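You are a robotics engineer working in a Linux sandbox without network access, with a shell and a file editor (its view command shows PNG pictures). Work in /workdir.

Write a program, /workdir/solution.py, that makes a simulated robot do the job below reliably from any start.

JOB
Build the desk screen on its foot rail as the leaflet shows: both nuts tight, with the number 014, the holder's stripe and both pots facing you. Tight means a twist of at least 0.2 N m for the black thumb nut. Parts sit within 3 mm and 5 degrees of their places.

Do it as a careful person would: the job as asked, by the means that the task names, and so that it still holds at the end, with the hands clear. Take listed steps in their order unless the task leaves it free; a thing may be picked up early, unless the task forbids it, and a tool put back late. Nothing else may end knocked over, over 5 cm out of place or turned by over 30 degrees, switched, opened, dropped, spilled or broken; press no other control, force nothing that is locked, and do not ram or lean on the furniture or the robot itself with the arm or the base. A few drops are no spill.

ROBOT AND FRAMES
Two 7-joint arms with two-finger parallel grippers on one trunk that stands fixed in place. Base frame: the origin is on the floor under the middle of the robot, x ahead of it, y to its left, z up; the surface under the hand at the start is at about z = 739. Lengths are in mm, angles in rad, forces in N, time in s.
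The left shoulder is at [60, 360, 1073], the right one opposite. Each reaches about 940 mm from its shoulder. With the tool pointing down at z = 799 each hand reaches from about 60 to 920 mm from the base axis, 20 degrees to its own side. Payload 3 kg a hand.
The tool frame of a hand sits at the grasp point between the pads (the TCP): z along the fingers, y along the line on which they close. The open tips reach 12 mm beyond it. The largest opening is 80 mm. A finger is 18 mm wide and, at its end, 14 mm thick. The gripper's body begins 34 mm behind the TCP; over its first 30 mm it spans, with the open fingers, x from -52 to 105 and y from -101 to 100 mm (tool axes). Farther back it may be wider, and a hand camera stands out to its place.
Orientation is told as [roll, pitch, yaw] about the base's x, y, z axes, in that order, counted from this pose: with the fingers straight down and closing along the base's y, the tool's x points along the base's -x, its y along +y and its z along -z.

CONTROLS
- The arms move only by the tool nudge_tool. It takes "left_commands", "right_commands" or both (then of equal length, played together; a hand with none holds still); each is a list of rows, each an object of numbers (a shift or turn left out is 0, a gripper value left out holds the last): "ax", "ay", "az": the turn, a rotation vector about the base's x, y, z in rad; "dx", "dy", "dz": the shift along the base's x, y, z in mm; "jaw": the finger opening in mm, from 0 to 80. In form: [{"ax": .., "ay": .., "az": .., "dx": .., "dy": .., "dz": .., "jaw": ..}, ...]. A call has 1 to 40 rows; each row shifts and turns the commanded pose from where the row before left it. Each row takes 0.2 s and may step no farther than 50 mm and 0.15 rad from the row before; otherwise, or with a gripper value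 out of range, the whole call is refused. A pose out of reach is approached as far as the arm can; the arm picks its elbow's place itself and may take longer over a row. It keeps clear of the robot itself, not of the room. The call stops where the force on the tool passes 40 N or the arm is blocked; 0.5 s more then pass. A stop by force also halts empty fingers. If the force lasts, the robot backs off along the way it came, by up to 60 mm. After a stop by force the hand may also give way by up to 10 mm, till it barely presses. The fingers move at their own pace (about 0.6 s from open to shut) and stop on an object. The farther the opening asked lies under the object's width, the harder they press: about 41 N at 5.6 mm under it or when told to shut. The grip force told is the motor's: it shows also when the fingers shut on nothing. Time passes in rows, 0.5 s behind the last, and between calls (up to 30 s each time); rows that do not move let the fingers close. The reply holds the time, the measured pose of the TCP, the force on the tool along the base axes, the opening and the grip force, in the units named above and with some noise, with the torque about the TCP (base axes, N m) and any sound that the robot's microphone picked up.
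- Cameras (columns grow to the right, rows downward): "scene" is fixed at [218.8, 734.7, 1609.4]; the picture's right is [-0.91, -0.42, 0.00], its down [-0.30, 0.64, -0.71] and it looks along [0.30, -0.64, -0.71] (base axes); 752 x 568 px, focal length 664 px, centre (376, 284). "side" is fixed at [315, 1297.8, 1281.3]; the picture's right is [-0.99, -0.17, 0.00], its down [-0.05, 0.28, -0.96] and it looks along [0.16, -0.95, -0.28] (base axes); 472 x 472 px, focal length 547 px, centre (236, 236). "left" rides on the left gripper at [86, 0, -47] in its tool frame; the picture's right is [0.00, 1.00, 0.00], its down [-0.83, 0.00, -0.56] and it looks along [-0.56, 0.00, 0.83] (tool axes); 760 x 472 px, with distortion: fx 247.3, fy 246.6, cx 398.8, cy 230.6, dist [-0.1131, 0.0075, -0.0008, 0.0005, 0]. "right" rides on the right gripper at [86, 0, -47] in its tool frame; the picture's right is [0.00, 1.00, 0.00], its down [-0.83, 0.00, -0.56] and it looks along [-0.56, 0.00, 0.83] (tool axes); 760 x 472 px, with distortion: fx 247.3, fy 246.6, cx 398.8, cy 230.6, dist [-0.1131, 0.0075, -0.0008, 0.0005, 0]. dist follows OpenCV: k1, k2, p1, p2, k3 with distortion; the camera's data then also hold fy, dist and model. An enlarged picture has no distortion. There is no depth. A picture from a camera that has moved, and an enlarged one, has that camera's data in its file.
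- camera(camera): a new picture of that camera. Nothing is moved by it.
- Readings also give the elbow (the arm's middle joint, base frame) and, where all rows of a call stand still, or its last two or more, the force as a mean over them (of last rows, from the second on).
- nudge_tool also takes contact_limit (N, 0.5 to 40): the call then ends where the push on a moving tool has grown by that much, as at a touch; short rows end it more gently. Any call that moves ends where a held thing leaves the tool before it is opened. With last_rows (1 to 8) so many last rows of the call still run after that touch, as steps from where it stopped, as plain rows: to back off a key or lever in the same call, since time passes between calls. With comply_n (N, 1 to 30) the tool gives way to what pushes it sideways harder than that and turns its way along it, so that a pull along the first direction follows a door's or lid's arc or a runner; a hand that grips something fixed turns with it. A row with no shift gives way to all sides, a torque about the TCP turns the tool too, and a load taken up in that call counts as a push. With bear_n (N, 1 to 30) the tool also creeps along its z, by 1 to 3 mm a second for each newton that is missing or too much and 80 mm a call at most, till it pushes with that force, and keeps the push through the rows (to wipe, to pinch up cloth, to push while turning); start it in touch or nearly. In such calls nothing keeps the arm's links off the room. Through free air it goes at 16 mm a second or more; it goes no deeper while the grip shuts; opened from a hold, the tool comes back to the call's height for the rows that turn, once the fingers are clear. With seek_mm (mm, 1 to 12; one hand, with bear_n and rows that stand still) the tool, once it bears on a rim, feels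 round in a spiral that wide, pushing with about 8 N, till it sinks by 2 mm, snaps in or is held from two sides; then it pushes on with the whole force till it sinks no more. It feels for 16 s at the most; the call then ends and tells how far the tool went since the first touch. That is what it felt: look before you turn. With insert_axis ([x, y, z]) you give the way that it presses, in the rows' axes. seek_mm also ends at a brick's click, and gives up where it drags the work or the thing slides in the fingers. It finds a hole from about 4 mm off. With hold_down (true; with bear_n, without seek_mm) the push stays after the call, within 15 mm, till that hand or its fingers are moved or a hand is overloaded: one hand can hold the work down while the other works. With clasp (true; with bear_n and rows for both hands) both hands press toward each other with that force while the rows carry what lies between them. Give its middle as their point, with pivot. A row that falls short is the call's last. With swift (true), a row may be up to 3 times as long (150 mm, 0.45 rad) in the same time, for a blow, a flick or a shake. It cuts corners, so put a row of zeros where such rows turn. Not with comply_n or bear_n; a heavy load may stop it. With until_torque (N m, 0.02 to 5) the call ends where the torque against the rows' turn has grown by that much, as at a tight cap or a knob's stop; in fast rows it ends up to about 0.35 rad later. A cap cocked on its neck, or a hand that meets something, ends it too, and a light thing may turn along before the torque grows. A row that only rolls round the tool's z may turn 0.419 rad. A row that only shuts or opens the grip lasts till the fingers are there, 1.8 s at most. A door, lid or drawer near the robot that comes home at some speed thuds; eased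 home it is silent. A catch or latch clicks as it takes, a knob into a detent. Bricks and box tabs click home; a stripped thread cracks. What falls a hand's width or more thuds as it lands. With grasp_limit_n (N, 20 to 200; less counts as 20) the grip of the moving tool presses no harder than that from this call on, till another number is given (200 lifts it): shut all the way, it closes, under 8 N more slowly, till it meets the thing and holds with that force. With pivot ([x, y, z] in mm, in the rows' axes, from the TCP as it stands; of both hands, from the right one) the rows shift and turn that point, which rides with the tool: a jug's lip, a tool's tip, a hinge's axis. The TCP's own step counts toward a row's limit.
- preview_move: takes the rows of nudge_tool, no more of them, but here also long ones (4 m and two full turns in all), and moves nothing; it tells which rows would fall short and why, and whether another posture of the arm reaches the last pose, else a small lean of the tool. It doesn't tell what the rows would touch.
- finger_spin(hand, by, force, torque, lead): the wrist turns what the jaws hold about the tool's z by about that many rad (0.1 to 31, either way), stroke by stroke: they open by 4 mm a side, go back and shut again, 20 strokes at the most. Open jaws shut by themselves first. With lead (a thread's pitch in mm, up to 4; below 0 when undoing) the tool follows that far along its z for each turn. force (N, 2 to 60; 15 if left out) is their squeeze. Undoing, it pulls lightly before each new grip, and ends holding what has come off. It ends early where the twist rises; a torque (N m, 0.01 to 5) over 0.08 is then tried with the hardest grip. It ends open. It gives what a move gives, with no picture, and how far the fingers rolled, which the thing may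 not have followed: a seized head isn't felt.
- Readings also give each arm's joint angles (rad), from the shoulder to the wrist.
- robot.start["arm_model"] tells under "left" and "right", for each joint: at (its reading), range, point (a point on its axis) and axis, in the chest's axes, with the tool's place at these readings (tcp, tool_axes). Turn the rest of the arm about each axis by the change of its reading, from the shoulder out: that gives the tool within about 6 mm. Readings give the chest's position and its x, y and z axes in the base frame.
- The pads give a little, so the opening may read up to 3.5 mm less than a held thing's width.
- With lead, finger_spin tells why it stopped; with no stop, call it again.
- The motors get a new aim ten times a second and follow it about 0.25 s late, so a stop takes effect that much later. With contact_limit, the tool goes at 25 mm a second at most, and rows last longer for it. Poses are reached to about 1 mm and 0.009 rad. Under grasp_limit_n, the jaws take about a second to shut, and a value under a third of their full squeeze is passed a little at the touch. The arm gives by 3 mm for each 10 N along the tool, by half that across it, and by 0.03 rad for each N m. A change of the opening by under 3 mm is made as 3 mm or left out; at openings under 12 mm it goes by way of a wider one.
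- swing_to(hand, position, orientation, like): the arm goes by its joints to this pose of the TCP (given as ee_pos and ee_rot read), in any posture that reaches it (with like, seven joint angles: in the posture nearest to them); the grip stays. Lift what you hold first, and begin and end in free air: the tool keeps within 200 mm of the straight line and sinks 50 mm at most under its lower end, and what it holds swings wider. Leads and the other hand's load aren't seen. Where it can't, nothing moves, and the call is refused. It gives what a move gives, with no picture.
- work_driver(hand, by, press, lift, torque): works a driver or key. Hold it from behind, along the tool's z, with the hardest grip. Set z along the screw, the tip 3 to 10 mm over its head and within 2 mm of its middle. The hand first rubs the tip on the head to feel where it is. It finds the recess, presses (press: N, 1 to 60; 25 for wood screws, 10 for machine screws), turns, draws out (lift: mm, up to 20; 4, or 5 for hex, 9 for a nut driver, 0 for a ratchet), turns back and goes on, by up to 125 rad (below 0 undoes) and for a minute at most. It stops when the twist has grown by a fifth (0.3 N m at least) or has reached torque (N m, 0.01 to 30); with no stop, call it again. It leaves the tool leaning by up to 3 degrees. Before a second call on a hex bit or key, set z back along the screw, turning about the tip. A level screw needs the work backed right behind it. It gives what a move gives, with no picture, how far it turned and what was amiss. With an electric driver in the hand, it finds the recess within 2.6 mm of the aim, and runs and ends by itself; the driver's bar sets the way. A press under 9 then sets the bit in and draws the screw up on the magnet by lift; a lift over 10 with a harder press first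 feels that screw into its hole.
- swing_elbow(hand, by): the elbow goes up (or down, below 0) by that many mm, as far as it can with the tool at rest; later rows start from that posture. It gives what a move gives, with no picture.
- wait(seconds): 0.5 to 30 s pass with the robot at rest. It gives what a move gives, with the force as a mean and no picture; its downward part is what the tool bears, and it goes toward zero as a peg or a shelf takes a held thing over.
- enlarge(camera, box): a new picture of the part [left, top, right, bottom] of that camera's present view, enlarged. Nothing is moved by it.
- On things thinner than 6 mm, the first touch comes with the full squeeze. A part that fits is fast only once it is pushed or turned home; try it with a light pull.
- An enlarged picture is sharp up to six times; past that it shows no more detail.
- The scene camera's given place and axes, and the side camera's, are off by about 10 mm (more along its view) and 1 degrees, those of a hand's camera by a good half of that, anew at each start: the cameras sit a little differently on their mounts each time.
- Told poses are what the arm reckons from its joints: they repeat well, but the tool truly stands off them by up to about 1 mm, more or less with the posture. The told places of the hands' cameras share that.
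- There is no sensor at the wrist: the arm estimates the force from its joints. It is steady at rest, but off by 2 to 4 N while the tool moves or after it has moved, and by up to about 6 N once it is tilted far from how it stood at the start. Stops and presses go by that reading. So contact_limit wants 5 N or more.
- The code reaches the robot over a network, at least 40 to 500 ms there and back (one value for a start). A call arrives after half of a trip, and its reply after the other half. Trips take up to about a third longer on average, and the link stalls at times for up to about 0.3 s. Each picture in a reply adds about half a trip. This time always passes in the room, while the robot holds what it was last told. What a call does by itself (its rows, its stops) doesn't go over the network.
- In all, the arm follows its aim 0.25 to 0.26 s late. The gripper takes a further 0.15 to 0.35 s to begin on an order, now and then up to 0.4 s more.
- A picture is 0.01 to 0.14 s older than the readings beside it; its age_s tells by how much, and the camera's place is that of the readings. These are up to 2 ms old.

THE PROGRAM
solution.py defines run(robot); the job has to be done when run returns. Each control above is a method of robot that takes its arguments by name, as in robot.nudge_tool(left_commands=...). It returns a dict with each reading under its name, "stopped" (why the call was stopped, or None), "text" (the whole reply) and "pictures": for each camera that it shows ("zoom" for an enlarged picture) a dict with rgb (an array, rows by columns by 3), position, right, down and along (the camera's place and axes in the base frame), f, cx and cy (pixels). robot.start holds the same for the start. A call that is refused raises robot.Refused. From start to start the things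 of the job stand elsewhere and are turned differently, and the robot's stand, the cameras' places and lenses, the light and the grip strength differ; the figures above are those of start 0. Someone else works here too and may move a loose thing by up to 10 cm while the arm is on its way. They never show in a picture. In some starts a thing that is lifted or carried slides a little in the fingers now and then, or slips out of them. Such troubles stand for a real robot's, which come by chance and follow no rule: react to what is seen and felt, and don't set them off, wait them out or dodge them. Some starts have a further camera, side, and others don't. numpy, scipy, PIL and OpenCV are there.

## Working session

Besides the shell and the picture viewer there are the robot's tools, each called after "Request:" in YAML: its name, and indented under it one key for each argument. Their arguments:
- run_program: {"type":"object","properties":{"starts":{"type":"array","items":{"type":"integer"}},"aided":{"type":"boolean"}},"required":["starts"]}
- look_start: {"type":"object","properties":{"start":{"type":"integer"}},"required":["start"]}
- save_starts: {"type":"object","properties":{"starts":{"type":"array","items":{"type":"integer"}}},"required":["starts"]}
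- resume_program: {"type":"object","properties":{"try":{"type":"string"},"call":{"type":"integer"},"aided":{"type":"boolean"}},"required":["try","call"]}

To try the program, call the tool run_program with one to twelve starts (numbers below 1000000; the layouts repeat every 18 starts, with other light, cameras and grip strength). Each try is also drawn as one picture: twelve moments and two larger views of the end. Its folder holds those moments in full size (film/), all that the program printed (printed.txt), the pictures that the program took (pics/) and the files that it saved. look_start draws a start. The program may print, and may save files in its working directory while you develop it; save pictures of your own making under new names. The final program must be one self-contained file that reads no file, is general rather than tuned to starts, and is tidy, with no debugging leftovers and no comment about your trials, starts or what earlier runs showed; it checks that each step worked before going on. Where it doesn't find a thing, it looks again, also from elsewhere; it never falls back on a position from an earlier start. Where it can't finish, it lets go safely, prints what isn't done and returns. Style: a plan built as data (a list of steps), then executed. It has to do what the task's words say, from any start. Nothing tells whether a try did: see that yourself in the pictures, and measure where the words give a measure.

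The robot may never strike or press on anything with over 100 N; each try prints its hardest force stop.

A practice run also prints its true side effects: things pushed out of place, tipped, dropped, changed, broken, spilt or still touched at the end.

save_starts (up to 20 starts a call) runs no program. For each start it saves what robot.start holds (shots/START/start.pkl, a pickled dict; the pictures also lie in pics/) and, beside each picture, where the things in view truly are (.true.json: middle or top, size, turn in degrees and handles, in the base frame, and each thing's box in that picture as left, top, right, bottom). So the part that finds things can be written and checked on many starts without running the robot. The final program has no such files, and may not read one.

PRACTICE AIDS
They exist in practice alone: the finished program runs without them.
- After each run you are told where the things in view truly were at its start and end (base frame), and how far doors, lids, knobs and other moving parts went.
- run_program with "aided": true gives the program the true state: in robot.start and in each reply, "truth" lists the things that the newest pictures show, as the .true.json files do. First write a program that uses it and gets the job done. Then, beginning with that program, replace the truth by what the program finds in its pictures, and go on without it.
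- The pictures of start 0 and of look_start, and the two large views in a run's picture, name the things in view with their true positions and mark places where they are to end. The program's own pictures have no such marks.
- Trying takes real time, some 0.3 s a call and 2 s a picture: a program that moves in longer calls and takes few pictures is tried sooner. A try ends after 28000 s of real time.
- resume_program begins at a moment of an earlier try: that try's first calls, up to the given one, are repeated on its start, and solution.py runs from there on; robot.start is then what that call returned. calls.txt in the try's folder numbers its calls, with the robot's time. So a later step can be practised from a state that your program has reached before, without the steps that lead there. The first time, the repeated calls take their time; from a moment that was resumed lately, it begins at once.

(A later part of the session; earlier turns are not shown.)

Request:
run_program:
  starts: [87,81,91,92,93,94,95,96,97,98,100,101]

```text
start 87: the program ran to its end; ended at 2287 s after 1172 calls; force stops 0; side effects: none; picture: runs/035_start87/film.png
truly, at the start (base frame, mm): grooved post middle [684.0, -270.0, 868.0], turned -3.0 degrees; grooved post middle [723.0, -363.0, 868.0], turned 87.0 degrees; cloth panel middle [522.0, 513.0, 797.0], turned 19.0 degrees; cloth panel middle [545.0, 444.0, 797.0], turned 19.0 degrees; pocket rail middle [483.0, 109.0, 755.0], turned -85.0 degrees; green pen cup middle [531.0, -189.0, 779.0], turned -49.0 degrees; orange clip caddy middle [714.0, -142.0, 759.0], turned -168.0 degrees; top rail middle [434.0, 37.0, 747.0], turned -85.0 degrees; blue number holder middle [366.0, -145.0, 756.0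], turned -111.0 degrees; figure zero tile middle [363.0, 164.0, 771.0], turned -80.0 degrees; figure one tile middle [374.0, 102.0, 771.0], turned -80.0 degrees; figure four tile middle [352.0, 230.0, 771.0], turned -80.0 degrees; black thumb nut middle [440.0, -261.0, 748.0], turned 78.0 degrees; black thumb nut middle [551.0, -67.0, 748.0], turned 25.0 degrees; tile stand middle [363.0, 164.0, 747.0], turned -80.0 degrees; panel stand middle [533.0, 478.0, 756.0], turned -71.0 degrees
truly, at the end (base frame, mm): grooved post middle [619.0, -119.0, 885.0], turned 93.0 degrees; grooved post middle [583.0, 305.0, 885.0], turned 92.0 degrees; cloth panel middle [601.0, 93.0, 936.0], turned -85.0 degrees; cloth panel middle [601.0, 93.0, 806.0], turned -85.0 degrees; pocket rail middle [595.0, 92.0, 870.0], turned -85.0 degrees; green pen cup middle [575.0, -14.0, 841.0], turned -85.0 degrees; orange clip caddy middle [556.0, 193.0, 861.0], turned -85.0 degrees; top rail middle [601.0, 93.0, 993.0], turned -85.0 degrees; blue number holder middle [601.0, 94.0, 1003.0], turned -85.0 degrees; figure zero tile middle [598.0, 135.0, 1032.0], turned -85.0 degrees; figure one tile middle [601.0, 94.0, 1032.0], turned -86.0 degrees; figure four tile middle [605.0, 52.0, 1032.0], turned -85.0 degrees; black thumb nut middle [583.0, 305.0, 1009.0], turned -151.0 degrees; black thumb nut middle [619.0, -119.0, 1009.0], turned 7.0 degrees
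The desk screen is built.

start 81: the program ran to its end; ended at 2053 s after 979 calls; force stops 0; side effects: none; picture: runs/035_start81/film.png
truly, at the start (base frame, mm): grooved post middle [564.0, -303.0, 870.0], turned -89.0 degrees; grooved post middle [686.0, -196.0, 870.0], turned -24.0 degrees; cloth panel middle [515.0, 560.0, 802.0], turned 20.0 degrees; cloth panel middle [539.0, 495.0, 802.0], turned 20.0 degrees; pocket rail middle [579.0, 3.0, 762.0], turned 98.0 degrees; green pen cup middle [721.0, 116.0, 784.0], turned 96.0 degrees; orange clip caddy middle [861.0, -287.0, 766.0], turned 155.0 degrees; top rail middle [483.0, 166.0, 754.0], turned -82.0 degrees; blue number holder middle [423.0, 46.0, 765.0], turned -90.0 degrees; figure zero tile middle [370.0, 291.0, 777.0], turned -67.0 degrees; figure one tile middle [393.0, 237.0, 777.0], turned -67.0 degrees; figure four tile middle [345.0, 351.0, 777.0], turned -67.0 degrees; black thumb nut middle [655.0, -269.0, 755.0], turned -80.0 degrees; black thumb nut middle [444.0, -81.0, 755.0], turned 75.0 degrees; tile stand middle [370.0, 291.0, 754.0], turned -67.0 degrees; holder rest middle [409.0, 69.0, 755.0], turned -84.0 degrees
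truly, at the end (base frame, mm): grooved post middle [587.0, 384.0, 886.0], turned -82.0 degrees; grooved post middle [664.0, -15.0, 886.0], turned 99.0 degrees; cloth panel middle [626.0, 185.0, 810.0], turned -79.0 degrees; cloth panel middle [625.0, 185.0, 934.0], turned -79.0 degrees; pocket rail middle [620.0, 184.0, 872.0], turned -79.0 degrees; green pen cup middle [612.0, 80.0, 844.0], turned -79.0 degrees; orange clip caddy middle [572.0, 275.0, 862.0], turned -79.0 degrees; top rail middle [625.0, 186.0, 988.0], turned -79.0 degrees; blue number holder middle [626.0, 185.0, 998.0], turned -79.0 degrees; figure zero tile middle [618.0, 225.0, 1025.0], turned -78.0 degrees; figure one tile middle [626.0, 187.0, 1025.0], turned -79.0 degrees; figure four tile middle [633.0, 146.0, 1025.0], turned -79.0 degrees; black thumb nut middle [664.0, -15.0, 1003.0], turned -158.0 degrees; black thumb nut middle [587.0, 384.0, 1003.0], turned -85.0 degrees
The desk screen is built.

start 91: the program ran to its end; ended at 2317 s after 1169 calls; force stops 0; side effects: none; picture: runs/035_start91/film.png
truly, at the start (base frame, mm): grooved post middle [591.0, -45.0, 868.0], turned -119.0 degrees; grooved post middle [750.0, -389.0, 881.0], turned 3.0 degrees; cloth panel middle [687.0, 422.0, 799.0], turned 3.0 degrees; cloth panel middle [690.0, 351.0, 799.0], turned 3.0 degrees; pocket rail middle [540.0, 20.0, 758.0], turned -100.0 degrees; green pen cup middle [354.0, -418.0, 781.0], turned -63.0 degrees; orange clip caddy middle [522.0, -466.0, 762.0], turned 128.0 degrees; top rail middle [491.0, 59.0, 750.0], turned -96.0 degrees; blue number holder middle [598.0, 58.0, 756.0], turned -94.0 degrees; figure zero tile middle [431.0, 194.0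, 773.0], turned -104.0 degrees; figure one tile middle [417.0, 135.0, 773.0], turned -104.0 degrees; figure four tile middle [447.0, 258.0, 773.0], turned -104.0 degrees; black thumb nut middle [483.0, -224.0, 751.0], turned 74.0 degrees; black thumb nut middle [360.0, -253.0, 751.0], turned 64.0 degrees; tile stand middle [431.0, 194.0, 750.0], turned -104.0 degrees; holder rest middle [402.0, -69.0, 751.0], turned -100.0 degrees
truly, at the end (base frame, mm): grooved post middle [693.0, 205.0, 885.0], turned -102.0 degrees; grooved post middle [624.0, -205.0, 885.0], turned 79.0 degrees; cloth panel middle [659.0, 0.0, 807.0], turned -99.0 degrees; cloth panel middle [658.0, 0.0, 934.0], turned -99.0 degrees; pocket rail middle [653.0, 1.0, 870.0], turned -99.0 degrees; green pen cup middle [608.0, -95.0, 842.0], turned -99.0 degrees; orange clip caddy middle [640.0, 106.0, 861.0], turned -99.0 degrees; top rail middle [659.0, 0.0, 990.0], turned -99.0 degrees; blue number holder middle [660.0, -1.0, 1000.0], turned -99.0 degrees; figure zero tile middle [666.0, 39.0, 1028.0], turned -100.0 degrees; figure one tile middle [659.0, 1.0, 1028.0], turned -100.0 degrees; figure four tile middle [653.0, -41.0, 1028.0], turned -100.0 degrees; black thumb nut middle [693.0, 205.0, 1005.0], turned -72.0 degrees; black thumb nut middle [624.0, -205.0, 1005.0], turned -28.0 degrees
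lower panel: the holder has slipped out of the fingers
pocket rail: the pocket rail has slipped out of the fingers
The desk screen is built.

start 92: the program ran to its end; ended at 2401 s after 1103 calls; force stops 0; side effects: none; picture: runs/035_start92/film.png
truly, at the start (base frame, mm): grooved post middle [568.0, -117.0, 854.0], turned -146.0 degrees; grooved post middle [614.0, -225.0, 751.0], turned -66.0 degrees; cloth panel middle [513.0, 416.0, 791.0], turned 28.0 degrees; cloth panel middle [544.0, 359.0, 791.0], turned 28.0 degrees; pocket rail middle [498.0, 16.0, 753.0], turned -80.0 degrees; green pen cup middle [708.0, -36.0, 774.0], turned 167.0 degrees; orange clip caddy middle [622.0, -397.0, 757.0], turned 65.0 degrees; top rail middle [442.0, 24.0, 746.0], turned -81.0 degrees; blue number holder middle [555.0, 72.0, 751.0], turned -96.0 degrees; figure zero tile middle [351.0, 146.0, 767.0], turned -72.0 degrees; figure one tile middle [368.0, 93.0, 767.0], turned -72.0 degrees; figure four tile middle [333.0, 203.0, 767.0], turned -72.0 degrees; black thumb nut middle [499.0, -259.0, 747.0], turned -103.0 degrees; black thumb nut middle [507.0, -366.0, 747.0], turned -88.0 degrees; holder rest middle [401.0, -114.0, 758.0], turned -80.0 degrees; panel stand middle [528.0, 387.0, 754.0], turned -62.0 degrees
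truly, at the end (base frame, mm): grooved post middle [582.0, 224.0, 869.0], turned -82.0 degrees; grooved post middle [651.0, -149.0, 869.0], turned 99.0 degrees; cloth panel middle [617.0, 37.0, 798.0], turned -79.0 degrees; cloth panel middle [616.0, 38.0, 914.0], turned -79.0 degrees; pocket rail middle [611.0, 37.0, 856.0], turned -79.0 degrees; green pen cup middle [603.0, -59.0, 830.0], turned -79.0 degrees; orange clip caddy middle [567.0, 123.0, 847.0], turned -79.0 degrees; top rail middle [617.0, 37.0, 965.0], turned -80.0 degrees; blue number holder middle [616.0, 37.0, 974.0], turned -80.0 degrees; figure zero tile middle [610.0, 74.0, 999.0], turned -80.0 degrees; figure one tile middle [616.0, 39.0, 999.0], turned -80.0 degrees; figure four tile middle [623.0, 2.0, 999.0], turned -80.0 degrees; black thumb nut middle [582.0, 224.0, 979.0], turned -106.0 degrees; black thumb nut middle [651.0, -149.0, 979.0], turned -32.0 degrees
The desk screen is built.

start 93: the program ran to its end; ended at 2138 s after 1087 calls; force stops 0; side effects: none; picture: runs/035_start93/film.png
truly, at the start (base frame, mm): grooved post middle [668.0, -6.0, 778.0], turned 10.0 degrees; grooved post middle [744.0, 39.0, 869.0], turned 127.0 degrees; cloth panel middle [534.0, 555.0, 795.0], turned 24.0 degrees; cloth panel middle [564.0, 486.0, 795.0], turned 24.0 degrees; pocket rail middle [564.0, 150.0, 752.0], turned -78.0 degrees; green pen cup middle [608.0, -213.0, 776.0], turned 27.0 degrees; orange clip caddy middle [494.0, -161.0, 756.0], turned 75.0 degrees; top rail middle [493.0, 147.0, 743.0], turned -80.0 degrees; blue number holder middle [637.0, 13.0, 749.0], turned 115.0 degrees; figure zero tile middle [414.0, 233.0, 768.0], turned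 -81.0 degrees; figure one tile middle [424.0, 169.0, 768.0], turned -81.0 degrees; figure four tile middle [403.0, 302.0, 768.0], turned -81.0 degrees; black thumb nut middle [613.0, -331.0, 744.0], turned 167.0 degrees; black thumb nut middle [641.0, -132.0, 744.0], turned -31.0 degrees; tile stand middle [414.0, 233.0, 744.0], turned -81.0 degrees; holder rest middle [455.0, 8.0, 744.0], turned -80.0 degrees
truly, at the end (base frame, mm): grooved post middle [713.0, -60.0, 886.0], turned -83.0 degrees; grooved post middle [638.0, 375.0, 886.0], turned 98.0 degrees; cloth panel middle [675.0, 157.0, 804.0], turned 100.0 degrees; cloth panel middle [675.0, 158.0, 939.0], turned -80.0 degrees; pocket rail middle [669.0, 157.0, 871.0], turned -80.0 degrees; green pen cup middle [658.0, 46.0, 841.0], turned -80.0 degrees; orange clip caddy middle [619.0, 258.0, 861.0], turned -80.0 degrees; top rail middle [674.0, 157.0, 998.0], turned -80.0 degrees; blue number holder middle [674.0, 158.0, 1009.0], turned -80.0 degrees; figure zero tile middle [667.0, 200.0, 1038.0], turned -80.0 degrees; figure one tile middle [674.0, 160.0, 1038.0], turned -80.0 degrees; figure four tile middle [681.0, 116.0, 1038.0], turned -80.0 degrees; black thumb nut middle [713.0, -60.0, 1015.0], turned -122.0 degrees; black thumb nut middle [638.0, 375.0, 1015.0], turned 155.0 degrees
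lower panel: the panel has slipped out of the fingers
The desk screen is built.

start 94: the program ran to its end; ended at 2480 s after 1316 calls; force stops 0; side effects: none; picture: runs/035_start94/film.png
truly, at the start (base frame, mm): grooved post middle [442.0, -432.0, 870.0], turned 161.0 degrees; grooved post middle [587.0, -538.0, 870.0], turned -87.0 degrees; cloth panel middle [612.0, 294.0, 802.0], turned -10.0 degrees; cloth panel middle [600.0, 225.0, 802.0], turned -10.0 degrees; pocket rail middle [515.0, -35.0, 761.0], turned -107.0 degrees; green pen cup middle [316.0, -464.0, 783.0], turned -46.0 degrees; orange clip caddy middle [785.0, -410.0, 765.0], turned -131.0 degrees; top rail middle [397.0, -99.0, 753.0], turned -97.0 degrees; blue number holder middle [325.0, -150.0, 764.0], turned -99.0 degrees; figure zero tile middle [357.0, 83.0, 776.0], turned -104.0 degrees; figure one tile middle [342.0, 25.0, 776.0], turned -104.0 degrees; figure four tile middle [372.0, 147.0, 776.0], turned -104.0 degrees; black thumb nut middle [678.0, -340.0, 754.0], turned -63.0 degrees; black thumb nut middle [735.0, -252.0, 754.0], turned -68.0 degrees; panel stand middle [606.0, 259.0, 762.0], turned -100.0 degrees; tile stand middle [357.0, 83.0, 753.0], turned -104.0 degrees
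truly, at the end (base frame, mm): grooved post middle [565.0, -279.0, 886.0], turned -99.0 degrees; grooved post middle [615.0, 128.0, 886.0], turned -100.0 degrees; cloth panel middle [590.0, -76.0, 810.0], turned -97.0 degrees; cloth panel middle [590.0, -76.0, 935.0], turned -97.0 degrees; pocket rail middle [585.0, -75.0, 872.0], turned -97.0 degrees; green pen cup middle [545.0, -171.0, 844.0], turned -97.0 degrees; orange clip caddy middle [567.0, 28.0, 862.0], turned -97.0 degrees; top rail middle [591.0, -75.0, 990.0], turned -97.0 degrees; blue number holder middle [591.0, -75.0, 1000.0], turned -97.0 degrees; figure zero tile middle [596.0, -35.0, 1027.0], turned -97.0 degrees; figure one tile middle [592.0, -74.0, 1027.0], turned -97.0 degrees; figure four tile middle [586.0, -114.0, 1027.0], turned -98.0 degrees; black thumb nut middle [565.0, -279.0, 1005.0], turned 143.0 degrees; black thumb nut middle [615.0, 128.0, 1005.0], turned 31.0 degrees
tile 4: the tile 4 doesn't go in
The desk screen is built.

start 95: the program ran to its end; ended at 1532 s after 835 calls; force stops 0; side effects: none; picture: runs/035_start95/film.png
truly, at the start (base frame, mm): grooved post middle [744.0, 19.0, 874.0], turned -26.0 degrees; grooved post middle [480.0, -280.0, 874.0], turned -91.0 degrees; cloth panel middle [526.0, 590.0, 801.0], turned 8.0 degrees; cloth panel middle [537.0, 516.0, 801.0], turned 8.0 degrees; pocket rail middle [467.0, 179.0, 758.0], turned -88.0 degrees; green pen cup middle [547.0, -31.0, 782.0], turned 13.0 degrees; orange clip caddy middle [674.0, -318.0, 762.0], turned -124.0 degrees; top rail middle [407.0, 161.0, 749.0], turned -87.0 degrees; blue number holder middle [608.0, 113.0, 761.0], turned -20.0 degrees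; figure zero tile middle [326.0, 260.0, 774.0], turned -84.0 degrees; figure one tile middle [332.0, 197.0, 774.0], turned -84.0 degrees; figure four tile middle [319.0, 329.0, 774.0], turned -84.0 degrees; black thumb nut middle [502.0, -166.0, 750.0], turned 180.0 degrees; black thumb nut middle [377.0, -301.0, 750.0], turned -152.0 degrees; tile stand middle [326.0, 260.0, 750.0], turned -84.0 degrees; panel stand middle [532.0, 553.0, 759.0], turned -82.0 degrees
truly, at the end (base frame, mm): grooved post middle [575.0, 363.0, 891.0], turned -85.0 degrees; grooved post middle [602.0, -72.0, 891.0], turned -87.0 degrees; cloth panel middle [589.0, 146.0, 809.0], turned -87.0 degrees; cloth panel middle [537.0, 516.0, 801.0], turned 8.0 degrees; pocket rail middle [607.0, -482.0, 740.0], turned -176.0 degrees; green pen cup middle [798.0, -255.0, 782.0], turned 18.0 degrees; orange clip caddy middle [674.0, -318.0, 762.0], turned -124.0 degrees; top rail middle [407.0, 161.0, 749.0], turned -87.0 degrees; blue number holder middle [603.0, -233.0, 756.0], turned -132.0 degrees; figure zero tile middle [326.0, 260.0, 774.0], turned -84.0 degrees; figure one tile middle [332.0, 197.0, 774.0], turned -84.0 degrees; figure four tile middle [319.0, 329.0, 774.0], turned -84.0 degrees; black thumb nut middle [502.0, -166.0, 750.0], turned 180.0 degrees; black thumb nut middle [377.0, -301.0, 750.0], turned -152.0 degrees
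pocket rail: the pocket rail has slipped out of the fingers
pocket rail: no pocket rail is in sight
pocket rail: the pocket rail isn't where it was
pocket rail: the pocket rail isn't where it was
pocket rail: the pocket rail isn't where it was
pocket rail: no pocket rail is in sight
pocket rail: no pocket rail is in sight
pocket rail: the pocket rail isn't where it was
pocket rail: no pocket rail is in sight
Not done: pocket rail, upper panel, top rail, left nut, right nut, holder, tile 0, tile 1, tile 4, caddy, cup

start 96: the program ran to its end; ended at 2313 s after 992 calls; force stops 0; side effects: none; picture: runs/035_start96/film.png
truly, at the start (base frame, mm): grooved post middle [352.0, -285.0, 863.0], turned -7.0 degrees; grooved post middle [443.0, -450.0, 863.0], turned 128.0 degrees; cloth panel middle [538.0, 380.0, 798.0], turned -27.0 degrees; cloth panel middle [508.0, 321.0, 798.0], turned -27.0 degrees; pocket rail middle [493.0, -4.0, 760.0], turned 71.0 degrees; green pen cup middle [720.0, -88.0, 781.0], turned 112.0 degrees; orange clip caddy middle [593.0, -140.0, 763.0], turned 158.0 degrees; top rail middle [383.0, -21.0, 752.0], turned -92.0 degrees; blue number holder middle [447.0, -277.0, 758.0], turned -66.0 degrees; figure zero tile middle [321.0, 87.0, 774.0], turned -88.0 degrees; figure one tile middle [322.0, 30.0, 774.0], turned -88.0 degrees; figure four tile middle [319.0, 149.0, 774.0], turned -88.0 degrees; black thumb nut middle [479.0, -389.0, 753.0], turned -5.0 degrees; black thumb nut middle [378.0, -466.0, 753.0], turned 84.0 degrees; desk screen leaflet middle [871.0, 262.0, 883.0], turned -96.0 degrees; post board middle [567.0, -364.0, 760.0], turned -96.0 degrees
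truly, at the end (base frame, mm): grooved post middle [538.0, -194.0, 878.0], turned 83.0 degrees; grooved post middle [576.0, 193.0, 878.0], turned -98.0 degrees; cloth panel middle [557.0, -1.0, 806.0], turned -95.0 degrees; cloth panel middle [557.0, -1.0, 925.0], turned -95.0 degrees; pocket rail middle [551.0, 0.0, 865.0], turned -95.0 degrees; green pen cup middle [516.0, -92.0, 839.0], turned -95.0 degrees; orange clip caddy middle [532.0, 96.0, 856.0], turned -95.0 degrees; top rail middle [557.0, -1.0, 977.0], turned -96.0 degrees; blue number holder middle [557.0, 0.0, 986.0], turned -96.0 degrees; figure zero tile middle [561.0, 38.0, 1012.0], turned -96.0 degrees; figure one tile middle [557.0, 0.0, 1012.0], turned -96.0 degrees; figure four tile middle [553.0, -38.0, 1012.0], turned -96.0 degrees; black thumb nut middle [576.0, 193.0, 991.0], turned 72.0 degrees; black thumb nut middle [538.0, -194.0, 991.0], turned 173.0 degrees
The desk screen is built.

start 97: the program ran to its end; ended at 2286 s after 1042 calls; force stops 0; side effects: none; picture: runs/035_start97/film.png
truly, at the start (base frame, mm): grooved post middle [668.0, -155.0, 865.0], turned 157.0 degrees; grooved post middle [469.0, -454.0, 865.0], turned 123.0 degrees; cloth panel middle [440.0, 449.0, 792.0], turned 14.0 degrees; cloth panel middle [458.0, 377.0, 792.0], turned 14.0 degrees; pocket rail middle [471.0, 62.0, 749.0], turned -77.0 degrees; green pen cup middle [671.0, -42.0, 773.0], turned 46.0 degrees; orange clip caddy middle [808.0, -96.0, 754.0], turned -142.0 degrees; top rail middle [395.0, -14.0, 741.0], turned -80.0 degrees; blue number holder middle [364.0, -183.0, 753.0], turned -83.0 degrees; figure zero tile middle [306.0, 93.0, 765.0],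 turned -84.0 degrees; figure one tile middle [313.0, 29.0, 765.0], turned -84.0 degrees; figure four tile middle [298.0, 161.0, 765.0], turned -84.0 degrees; black thumb nut middle [521.0, -180.0, 742.0], turned 79.0 degrees; black thumb nut middle [642.0, -459.0, 742.0], turned 162.0 degrees; post board middle [690.0, -319.0, 749.0], turned -79.0 degrees; panel stand middle [449.0, 413.0, 750.0], turned -76.0 degrees
truly, at the end (base frame, mm): grooved post middle [619.0, -187.0, 882.0], turned -82.0 degrees; grooved post middle [538.0, 240.0, 882.0], turned 98.0 degrees; cloth panel middle [578.0, 26.0, 933.0], turned -79.0 degrees; cloth panel middle [578.0, 26.0, 801.0], turned -79.0 degrees; pocket rail middle [573.0, 25.0, 867.0], turned -79.0 degrees; green pen cup middle [563.0, -84.0, 837.0], turned -79.0 degrees; orange clip caddy middle [522.0, 124.0, 857.0], turned -79.0 degrees; top rail middle [578.0, 27.0, 992.0], turned -79.0 degrees; blue number holder middle [578.0, 27.0, 1002.0], turned -79.0 degrees; figure zero tile middle [570.0, 68.0, 1031.0], turned -79.0 degrees; figure one tile middle [578.0, 28.0, 1031.0], turned -79.0 degrees; figure four tile middle [587.0, -15.0, 1031.0], turned -79.0 degrees; black thumb nut middle [619.0, -187.0, 1008.0], turned 36.0 degrees; black thumb nut middle [538.0, 239.0, 1008.0], turned 132.0 degrees
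The desk screen is built.

start 98: the program ran to its end; ended at 2011 s after 1033 calls; force stops 0; side effects: none; picture: runs/035_start98/film.png
truly, at the start (base frame, mm): grooved post middle [528.0, -131.0, 871.0], turned 175.0 degrees; grooved post middle [610.0, -328.0, 871.0], turned 56.0 degrees; cloth panel middle [659.0, 442.0, 803.0], turned 2.0 degrees; cloth panel middle [661.0, 372.0, 803.0], turned 2.0 degrees; pocket rail middle [762.0, -14.0, 763.0], turned -111.0 degrees; green pen cup middle [814.0, -312.0, 786.0], turned 111.0 degrees; orange clip caddy middle [579.0, -21.0, 767.0], turned -104.0 degrees; top rail middle [513.0, 81.0, 755.0], turned -96.0 degrees; blue number holder middle [652.0, 130.0, 762.0], turned -106.0 degrees; figure zero tile middle [475.0, 232.0, 778.0], turned -94.0 degrees; figure one tile middle [471.0, 173.0, 778.0], turned -94.0 degrees; figure four tile middle [479.0, 296.0, 778.0], turned -94.0 degrees; black thumb nut middle [530.0, -303.0, 756.0], turned 163.0 degrees; black thumb nut middle [440.0, -152.0, 756.0], turned -156.0 degrees; tile stand middle [475.0, 232.0, 756.0], turned -94.0 degrees; panel stand middle [660.0, 407.0, 764.0], turned -88.0 degrees
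truly, at the end (base frame, mm): grooved post middle [714.0, 263.0, 887.0], turned 81.0 degrees; grooved post middle [670.0, -141.0, 887.0], turned 81.0 degrees; cloth panel middle [692.0, 61.0, 811.0], turned -96.0 degrees; cloth panel middle [692.0, 61.0, 935.0], turned -96.0 degrees; pocket rail middle [686.0, 61.0, 873.0], turned -96.0 degrees; green pen cup middle [648.0, -35.0, 846.0], turned -96.0 degrees; orange clip caddy middle [668.0, 163.0, 864.0], turned -96.0 degrees; top rail middle [691.0, 61.0, 990.0], turned -96.0 degrees; blue number holder middle [692.0, 61.0, 999.0], turned -96.0 degrees; figure zero tile middle [696.0, 100.0, 1027.0], turned -97.0 degrees; figure one tile middle [692.0, 61.0, 1027.0], turned -96.0 degrees; figure four tile middle [687.0, 21.0, 1027.0], turned -96.0 degrees; black thumb nut middle [670.0, -141.0, 1005.0], turned 40.0 degrees; black thumb nut middle [714.0, 263.0, 1005.0], turned 59.0 degrees
The desk screen is built.

start 100: the program ran to its end; ended at 2338 s after 1071 calls; force stops 0; side effects: none; picture: runs/035_start100/film.png
truly, at the start (base frame, mm): grooved post middle [516.0, -326.0, 867.0], turned -53.0 degrees; grooved post middle [644.0, -564.0, 757.0], turned -1.0 degrees; cloth panel middle [640.0, 466.0, 799.0], turned -13.0 degrees; cloth panel middle [625.0, 399.0, 799.0], turned -13.0 degrees; pocket rail middle [747.0, 33.0, 760.0], turned -76.0 degrees; green pen cup middle [557.0, -247.0, 782.0], turned 119.0 degrees; orange clip caddy middle [902.0, -117.0, 764.0], turned 69.0 degrees; top rail middle [551.0, 75.0, 752.0], turned -101.0 degrees; blue number holder middle [440.0, -190.0, 763.0], turned 96.0 degrees; figure zero tile middle [451.0, 132.0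, 774.0], turned -87.0 degrees; figure one tile middle [454.0, 73.0, 774.0], turned -87.0 degrees; figure four tile middle [449.0, 196.0, 774.0], turned -87.0 degrees; black thumb nut middle [747.0, -217.0, 753.0], turned 77.0 degrees; black thumb nut middle [517.0, -405.0, 753.0], turned 38.0 degrees; holder rest middle [457.0, -134.0, 753.0], turned -98.0 degrees; post board middle [666.0, -356.0, 760.0], turned -89.0 degrees
truly, at the end (base frame, mm): grooved post middle [670.0, 239.0, 882.0], turned -95.0 degrees; grooved post middle [656.0, -162.0, 882.0], turned 85.0 degrees; cloth panel middle [663.0, 39.0, 930.0], turned -92.0 degrees; cloth panel middle [663.0, 39.0, 807.0], turned -92.0 degrees; pocket rail middle [657.0, 39.0, 869.0], turned -92.0 degrees; green pen cup middle [627.0, -58.0, 841.0], turned -92.0 degrees; orange clip caddy middle [632.0, 138.0, 859.0], turned -92.0 degrees; top rail middle [662.0, 40.0, 984.0], turned 88.0 degrees; blue number holder middle [662.0, 40.0, 993.0], turned -92.0 degrees; figure zero tile middle [664.0, 79.0, 1020.0], turned -92.0 degrees; figure one tile middle [663.0, 41.0, 1020.0], turned -92.0 degrees; figure four tile middle [661.0, 0.0, 1020.0], turned -92.0 degrees; black thumb nut middle [656.0, -162.0, 999.0], turned 131.0 degrees; black thumb nut middle [670.0, 239.0, 999.0], turned 3.0 degrees
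The desk screen is built.

start 101: the program ran to its end; ended at 2057 s after 1050 calls; force stops 0; side effects: none; picture: runs/035_start101/film.png
truly, at the start (base frame, mm): grooved post middle [764.0, -197.0, 866.0], turned 0.0 degrees; grooved post middle [525.0, -430.0, 866.0], turned 53.0 degrees; cloth panel middle [688.0, 333.0, 797.0], turned -14.0 degrees; cloth panel middle [671.0, 265.0, 797.0], turned -14.0 degrees; pocket rail middle [621.0, -26.0, 756.0], turned -96.0 degrees; green pen cup middle [869.0, -136.0, 779.0], turned 46.0 degrees; orange clip caddy middle [444.0, -376.0, 760.0], turned -20.0 degrees; top rail middle [517.0, -51.0, 748.0], turned -92.0 degrees; blue number holder middle [399.0, -179.0, 753.0], turned -97.0 degrees; figure zero tile middle [452.0, 58.0, 772.0], turned -99.0 degrees; figure one tile middle [442.0, -2.0, 772.0], turned -99.0 degrees; figure four tile middle [462.0, 123.0, 772.0], turned -99.0 degrees; black thumb nut middle [617.0, -288.0, 749.0], turned 37.0 degrees; black thumb nut middle [551.0, -348.0, 749.0], turned -86.0 degrees; tile stand middle [452.0, 58.0, 749.0], turned -99.0 degrees; holder rest middle [446.0, -131.0, 749.0], turned -94.0 degrees
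truly, at the end (base frame, mm): grooved post middle [680.0, -245.0, 883.0], turned 83.0 degrees; grooved post middle [710.0, 167.0, 883.0], turned 83.0 degrees; cloth panel middle [695.0, -39.0, 805.0], turned -94.0 degrees; cloth panel middle [695.0, -39.0, 932.0], turned -94.0 degrees; pocket rail middle [690.0, -38.0, 868.0], turned -94.0 degrees; green pen cup middle [654.0, -136.0, 840.0], turned -94.0 degrees; orange clip caddy middle [667.0, 65.0, 859.0], turned -94.0 degrees; top rail middle [695.0, -38.0, 987.0], turned -94.0 degrees; blue number holder middle [695.0, -38.0, 997.0], turned -94.0 degrees; figure zero tile middle [698.0, 2.0, 1025.0], turned -95.0 degrees; figure one tile middle [695.0, -37.0, 1025.0], turned -94.0 degrees; figure four tile middle [692.0, -78.0, 1025.0], turned -94.0 degrees; black thumb nut middle [680.0, -245.0, 1002.0], turned -35.0 degrees; black thumb nut middle [710.0, 167.0, 1002.0], turned 116.0 degrees
left nut: the nut isn't under the hand
The desk screen is built.
```

```bash
cd /workdir; dev/lg 035_start95 "MOVE pocket rail" 40 search 215 | cut -c1-215; grep -c leant runs/035_*/log.txt | grep -v ":0"
```

```text
[526 c313] MOVE pocket rail real 681 cpu 88
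[548 c326] study pocket rail merit 0.58 [0. 0.3 0. 0. -0. 4.1] low 0.0 o020
[548 c326] CARRY pocket rail: pocket rail from [597. -416. 757.] right w12.7 tilt 0>0 at [0. 0. 23.] cost 3.5 SEAT
[563 c335] took w 12.8 F [0.2 -0.3 -1.1] o021
[567 c337] right  6 (right hand): the held thing left the tool; the commanded pose is now the F [2.2 -0.5 -0.4] M [0. 380. -20.] w 0.0 heard: thud
[567 c337] PRINT pocket rail: the pocket rail has slipped out of the fingers
[599 c365] survey o022 size 1.061 table 741.4 [True, True] tol:55[407 161] pol!23 nut:65[502 -166] nut:61[377 -301] cup:47[800 -259] cay:48[671 -316] pal:67[537 516] hor:65[603 -233] ti4:19[324 262] ti0:20[312 326] 
[644 c387] survey o023 size 1.061 table 741.4 [True, True] tol:55[407 161] pol!21 nut:65[502 -166] nut:63[377 -301] cup:46[800 -259] cay:46[671 -316] pal:63[536 516] hor:65[603 -233] ti4:31[318 329] ti0:32[325 260] 
[687 c409] survey o024 size 1.061 table 741.4 [True, True] tol:58[407 161] pol!24 nut:64[377 -301] nut:64[502 -166] cup:47[800 -258] cay:51[671 -316] pal:64[537 516] hor:67[604 -233] ti4:34[318 329] ti0:35[325 260] 
[687 c409] MOVE pocket rail real 862 cpu 157
[687 c409] PRINT pocket rail: no pocket rail is in sight
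[728 c431] survey o025 size 1.061 table 741.4 [True, True] tol:59[407 161] pol!23 nut:64[501 -166] nut:61[377 -301] cup:50[800 -259] cay:49[671 -316] pal:65[537 516] hor:67[603 -233] ti4:34[318 329] ti0:31[325 260] 
[773 c453] survey o026 size 1.061 table 741.4 [True, True] tol:55[407 161] pol!23 nut:64[502 -166] nut:62[377 -301] cup:46[800 -259] cay:45[671 -316] pal:62[537 516] hor:65[603 -233] ti4:35[318 329] ti0:31[325 260] 
[815 c475] survey o027 size 1.061 table 741.4 [True, True] tol:56[407 161] pol:24[606 -469] nut:65[502 -166] nut:62[377 -301] cup:47[800 -259] cay:48[671 -316] pal:64[537 516] hor:65[603 -233] ti4:31[318 329] ti0:33
[815 c475] MOVE pocket rail real 1040 cpu 222
[850 c485] study pocket rail merit 0.28 [-2.4 0.5 0. -0. 0. -1.1] low 0.0 o028
[850 c485] PRINT pocket rail: the pocket rail isn't where it was
[882 c510] survey o029 size 1.061 table 741.4 [True, True] tol:57[407 161] pol:25[605 -468] nut:66[502 -166] nut:63[377 -301] cup:46[800 -259] cay:49[671 -316] pal:66[537 516] hor:67[604 -233] ti4:26[318 329] ti0:28
[882 c510] MOVE pocket rail real 1105 cpu 248
[916 c518] study pocket rail merit 0.19 [1.9 -0.5 10.6 -28.4 -5. -4.9] low 9.4 o030
[916 c518] PRINT pocket rail: the pocket rail isn't where it was
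[947 c543] survey o031 size 1.061 table 741.4 [True, True] tol:56[407 161] pol:26[606 -469] nut:64[502 -166] nut:63[377 -301] cup:46[800 -259] cay:47[671 -316] pal:64[536 516] hor:66[604 -233] ti4:28[318 329] ti0:30
[947 c543] MOVE pocket rail real 1168 cpu 275
[982 c551] study pocket rail merit 0.25 [-2.8 0.3 -0. -0. 0. -0.1] low -0.0 o032
[982 c551] PRINT pocket rail: the pocket rail isn't where it was
[1011 c576] survey o033 size 1.061 table 741.4 [True, True] tol:57[407 161] pol!23 nut:64[502 -166] nut:63[377 -301] cup:47[800 -259] cay:45[671 -316] pal:67[537 516] hor:67[603 -233] ti4:24[325 262] ti0:21[318 327]
[1057 c598] survey o034 size 1.061 table 741.4 [True, True] tol:57[407 161] pol!24 nut:65[502 -166] nut:63[377 -301] cup:50[800 -259] cay:48[671 -316] pal:65[537 516] hor:68[603 -233] ti4:34[318 329] ti0:29[325 260]
[1101 c620] survey o035 size 1.061 table 741.4 [True, True] tol:57[407 161] pol!23 nut:65[501 -166] nut:63[377 -301] cup:46[800 -259] cay:47[671 -316] pal:67[537 516] hor:65[603 -233] ti4:27[318 329] ti0:28[325 260]
[1101 c620] MOVE pocket rail real 1331 cpu 348
[1101 c620] PRINT pocket rail: no pocket rail is in sight
[1150 c642] survey o036 size 1.061 table 741.4 [True, True] tol:59[407 161] pol!23 nut:65[501 -166] nut:64[377 -301] cup:46[800 -259] cay:48[671 -316] pal:66[537 516] hor:67[603 -233] ti4:29[318 329] ti0:30[325 260]
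[1196 c664] survey o037 size 1.061 table 741.4 [True, True] tol:56[407 161] pol!24 nut:65[502 -166] nut:63[377 -301] cup:49[800 -259] cay:46[671 -316] pal:62[537 516] hor:67[603 -233] ti4:37[318 329] ti0:33[325 260]
[1242 c686] survey o038 size 1.061 table 741.4 [True, True] tol:60[407 161] pol!20 nut:65[501 -166] nut:61[377 -301] cup:48[800 -259] cay:45[671 -316] pal:65[537 516] hor:66[603 -233] ti4:27[318 329] ti0:33[325 260]
[1242 c686] MOVE pocket rail real 1478 cpu 416
[1242 c686] PRINT pocket rail: no pocket rail is in sight
[1288 c708] survey o039 size 1.061 table 741.4 [True, True] tol:56[407 161] pol!23 nut:65[502 -166] nut:64[377 -301] cup:46[800 -259] cay:49[671 -316] pal:66[537 516] hor:65[603 -233] ti4:31[318 329] ti0:30[325 260]
[1334 c733] survey o040 size 1.061 table 741.4 [True, True] tol:57[407 161] pol!22 nut:65[501 -166] nut:62[377 -301] cup:47[800 -259] cay:47[671 -316] pal:66[537 516] hor:65[603 -233] ti4:27[318 329] ti0:32[325 260]
[1380 c755] survey o041 size 1.061 table 741.4 [True, True] tol:59[407 161] pol:25[606 -469] nut:65[502 -166] nut:61[377 -301] cup:48[800 -259] cay:47[671 -316] pal:61[537 516] hor:66[603 -233] ti4:32[318 329] ti0:3
[1380 c755] MOVE pocket rail real 1648 cpu 483
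[1418 c766] study pocket rail merit 0.24 [0.6 2.7 9.5 2.8 -10.4 -3137.8] low 9.1 o042
```

```bash
cd /workdir; sed -n '/MOVE tile 4/,/MOVE caddy/p' runs/035_start94/log.txt | grep -v "bring\|swing\|stop nudge" | tr -s ' ' | cut -c7-125 | head -42
```

```text
c872] MOVE tile 4 real 1934 cpu 163
c884] study tile 4 merit 0.81 [-0.5 -0.3 0.8 4.8 1. 34.5] low 4.7 o066
c884] CARRY tile 4: tile 4 from [371. 147. 776.] right w6.0 tilt 0>0 at [ 0. 0. 43.] cost 3.6 SEAT
c893] search merit 0.81 n 169 [-0.5 0.7 -0.1 -0.9 -0.1 5.9] 
c897] took w 6.0 F [0.5 0.4 1.5] o067
c910] search merit 0.76 n 594 [ 2.2 -1. -0.1 -1.6 -6.9 4.1] 
c910] sight off 2.6 shifts [-1.8 0.4 -0.2] [ 0.4 -0.6 -0.5] [-1.1 -1.6 -0.1] o068
c921] slide_in False [ 0.5 0.4 10.3 -2.2 -0.2 -2.4]
c933] search merit 0.74 n 628 [ 0.1 -0.2 -0.2 -4.9 4.5 4. ] 
c933] sight off 0.4 shifts [-2.1 0.4 -0.1] [-0.8 -1. -0.6] [-1.2 -1.7 0.1] o069
c942] slide_in False [ 0.6 0.3 11.3 -1.2 -1.5 2.3]
c954] search merit 0.75 n 619 [-0. 0.1 -0.3 1.7 -1.8 -2.4] 
c954] sight off 0.4 shifts [-2.1 0.2 0. ] [-0.9 -1.2 -0.6] [-1.3 -1.6 0.1] o070
c963] slide_in False [-0.1 -0. 11.1 -5.6 1. 5.4]
c975] search merit 0.71 n 678 [ -0.9 -0.3 -0. -10.7 2.6 4.6] 
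c975] sight off 1.2 shifts [-2.2 0.4 0. ] [-1.3 -1.1 -0.5] [-1.4 -1.6 0.2] o071
c987] slide_in False [-0.6 -0.1 11.4 -0.4 5.3 -1.9]
c999] search merit 0.72 n 680 [-0.2 -0. -0.2 -5.3 1. 1.1] 
c999] sight off 0.3 shifts [-2.8 0.3 -0.1] [-2. -1.1 -0.2] [-1.9 -1.5 0.1] o072
c1012] slide_in False [ 0.7 -0.5 11. -5.4 -3. 0.5]
c1024] search merit 0.75 n 683 [ 0.6 0.2 -0.2 -2.5 -2. 0.2] 
c1024] sight off 0.7 shifts [-3. 0.2 -0.3] [-2.5 -1. -0. ] [-2. -1.4 0.1] o073
c1036] slide_in False [-0.8 -0.1 10.5 3.7 -4.4 0.7]
c1048] search merit 0.73 n 589 [ 1.2 0.4 0.4 1.3 -5. -4.1] 
c1048] sight off 1.5 shifts [-2.9 0.3 -0.4] [-1.5 -1.1 -0.3] [-1.9 -1.6 0.5] o074
c1059] slide_in False [-0.3 -0.1 12. 2.5 1. 6.1]
c1061] PRINT tile 4: the tile 4 doesn't go in
c1061] MOVE tile 4 real 2178 cpu 173
c1061] CARRY tile 4: tile 4 from [ 585. -116. 1064.] right w6.0 tilt 0>0 at [ 0. 0. 43.] cost 5.2 SEAT
c1074] search merit 0.67 n 667 [-1.3 -0.3 0.1 0.4 7.8 0.7] 
c1074] sight off 1.6 shifts [-2.9 0.2 -0.2] [-2.6 -1.1 -0.2] [-2.4 -1.3 0.2] o075
c1088] search merit 0.80 n 195 [ 0.2 2.9 1.9 9.6 0.1 -6. ] 
c1088] search merit 0.76 n 147 [ -1.1 2.6 0.4 2.9 -17.3 -0.2] 
c1088] hangs_back -1.5 o076
c1089] slide_in True [ 0.1 -0.4 1.2 -2.6 6.3 0.6]
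c1101] confirm tile 4 merit 0.85 [ -0.4 -0.9 -0.2 5.9 -2. -18.6] low 254.8 o077
c1101] MOVE caddy real 2227 cpu 177
```

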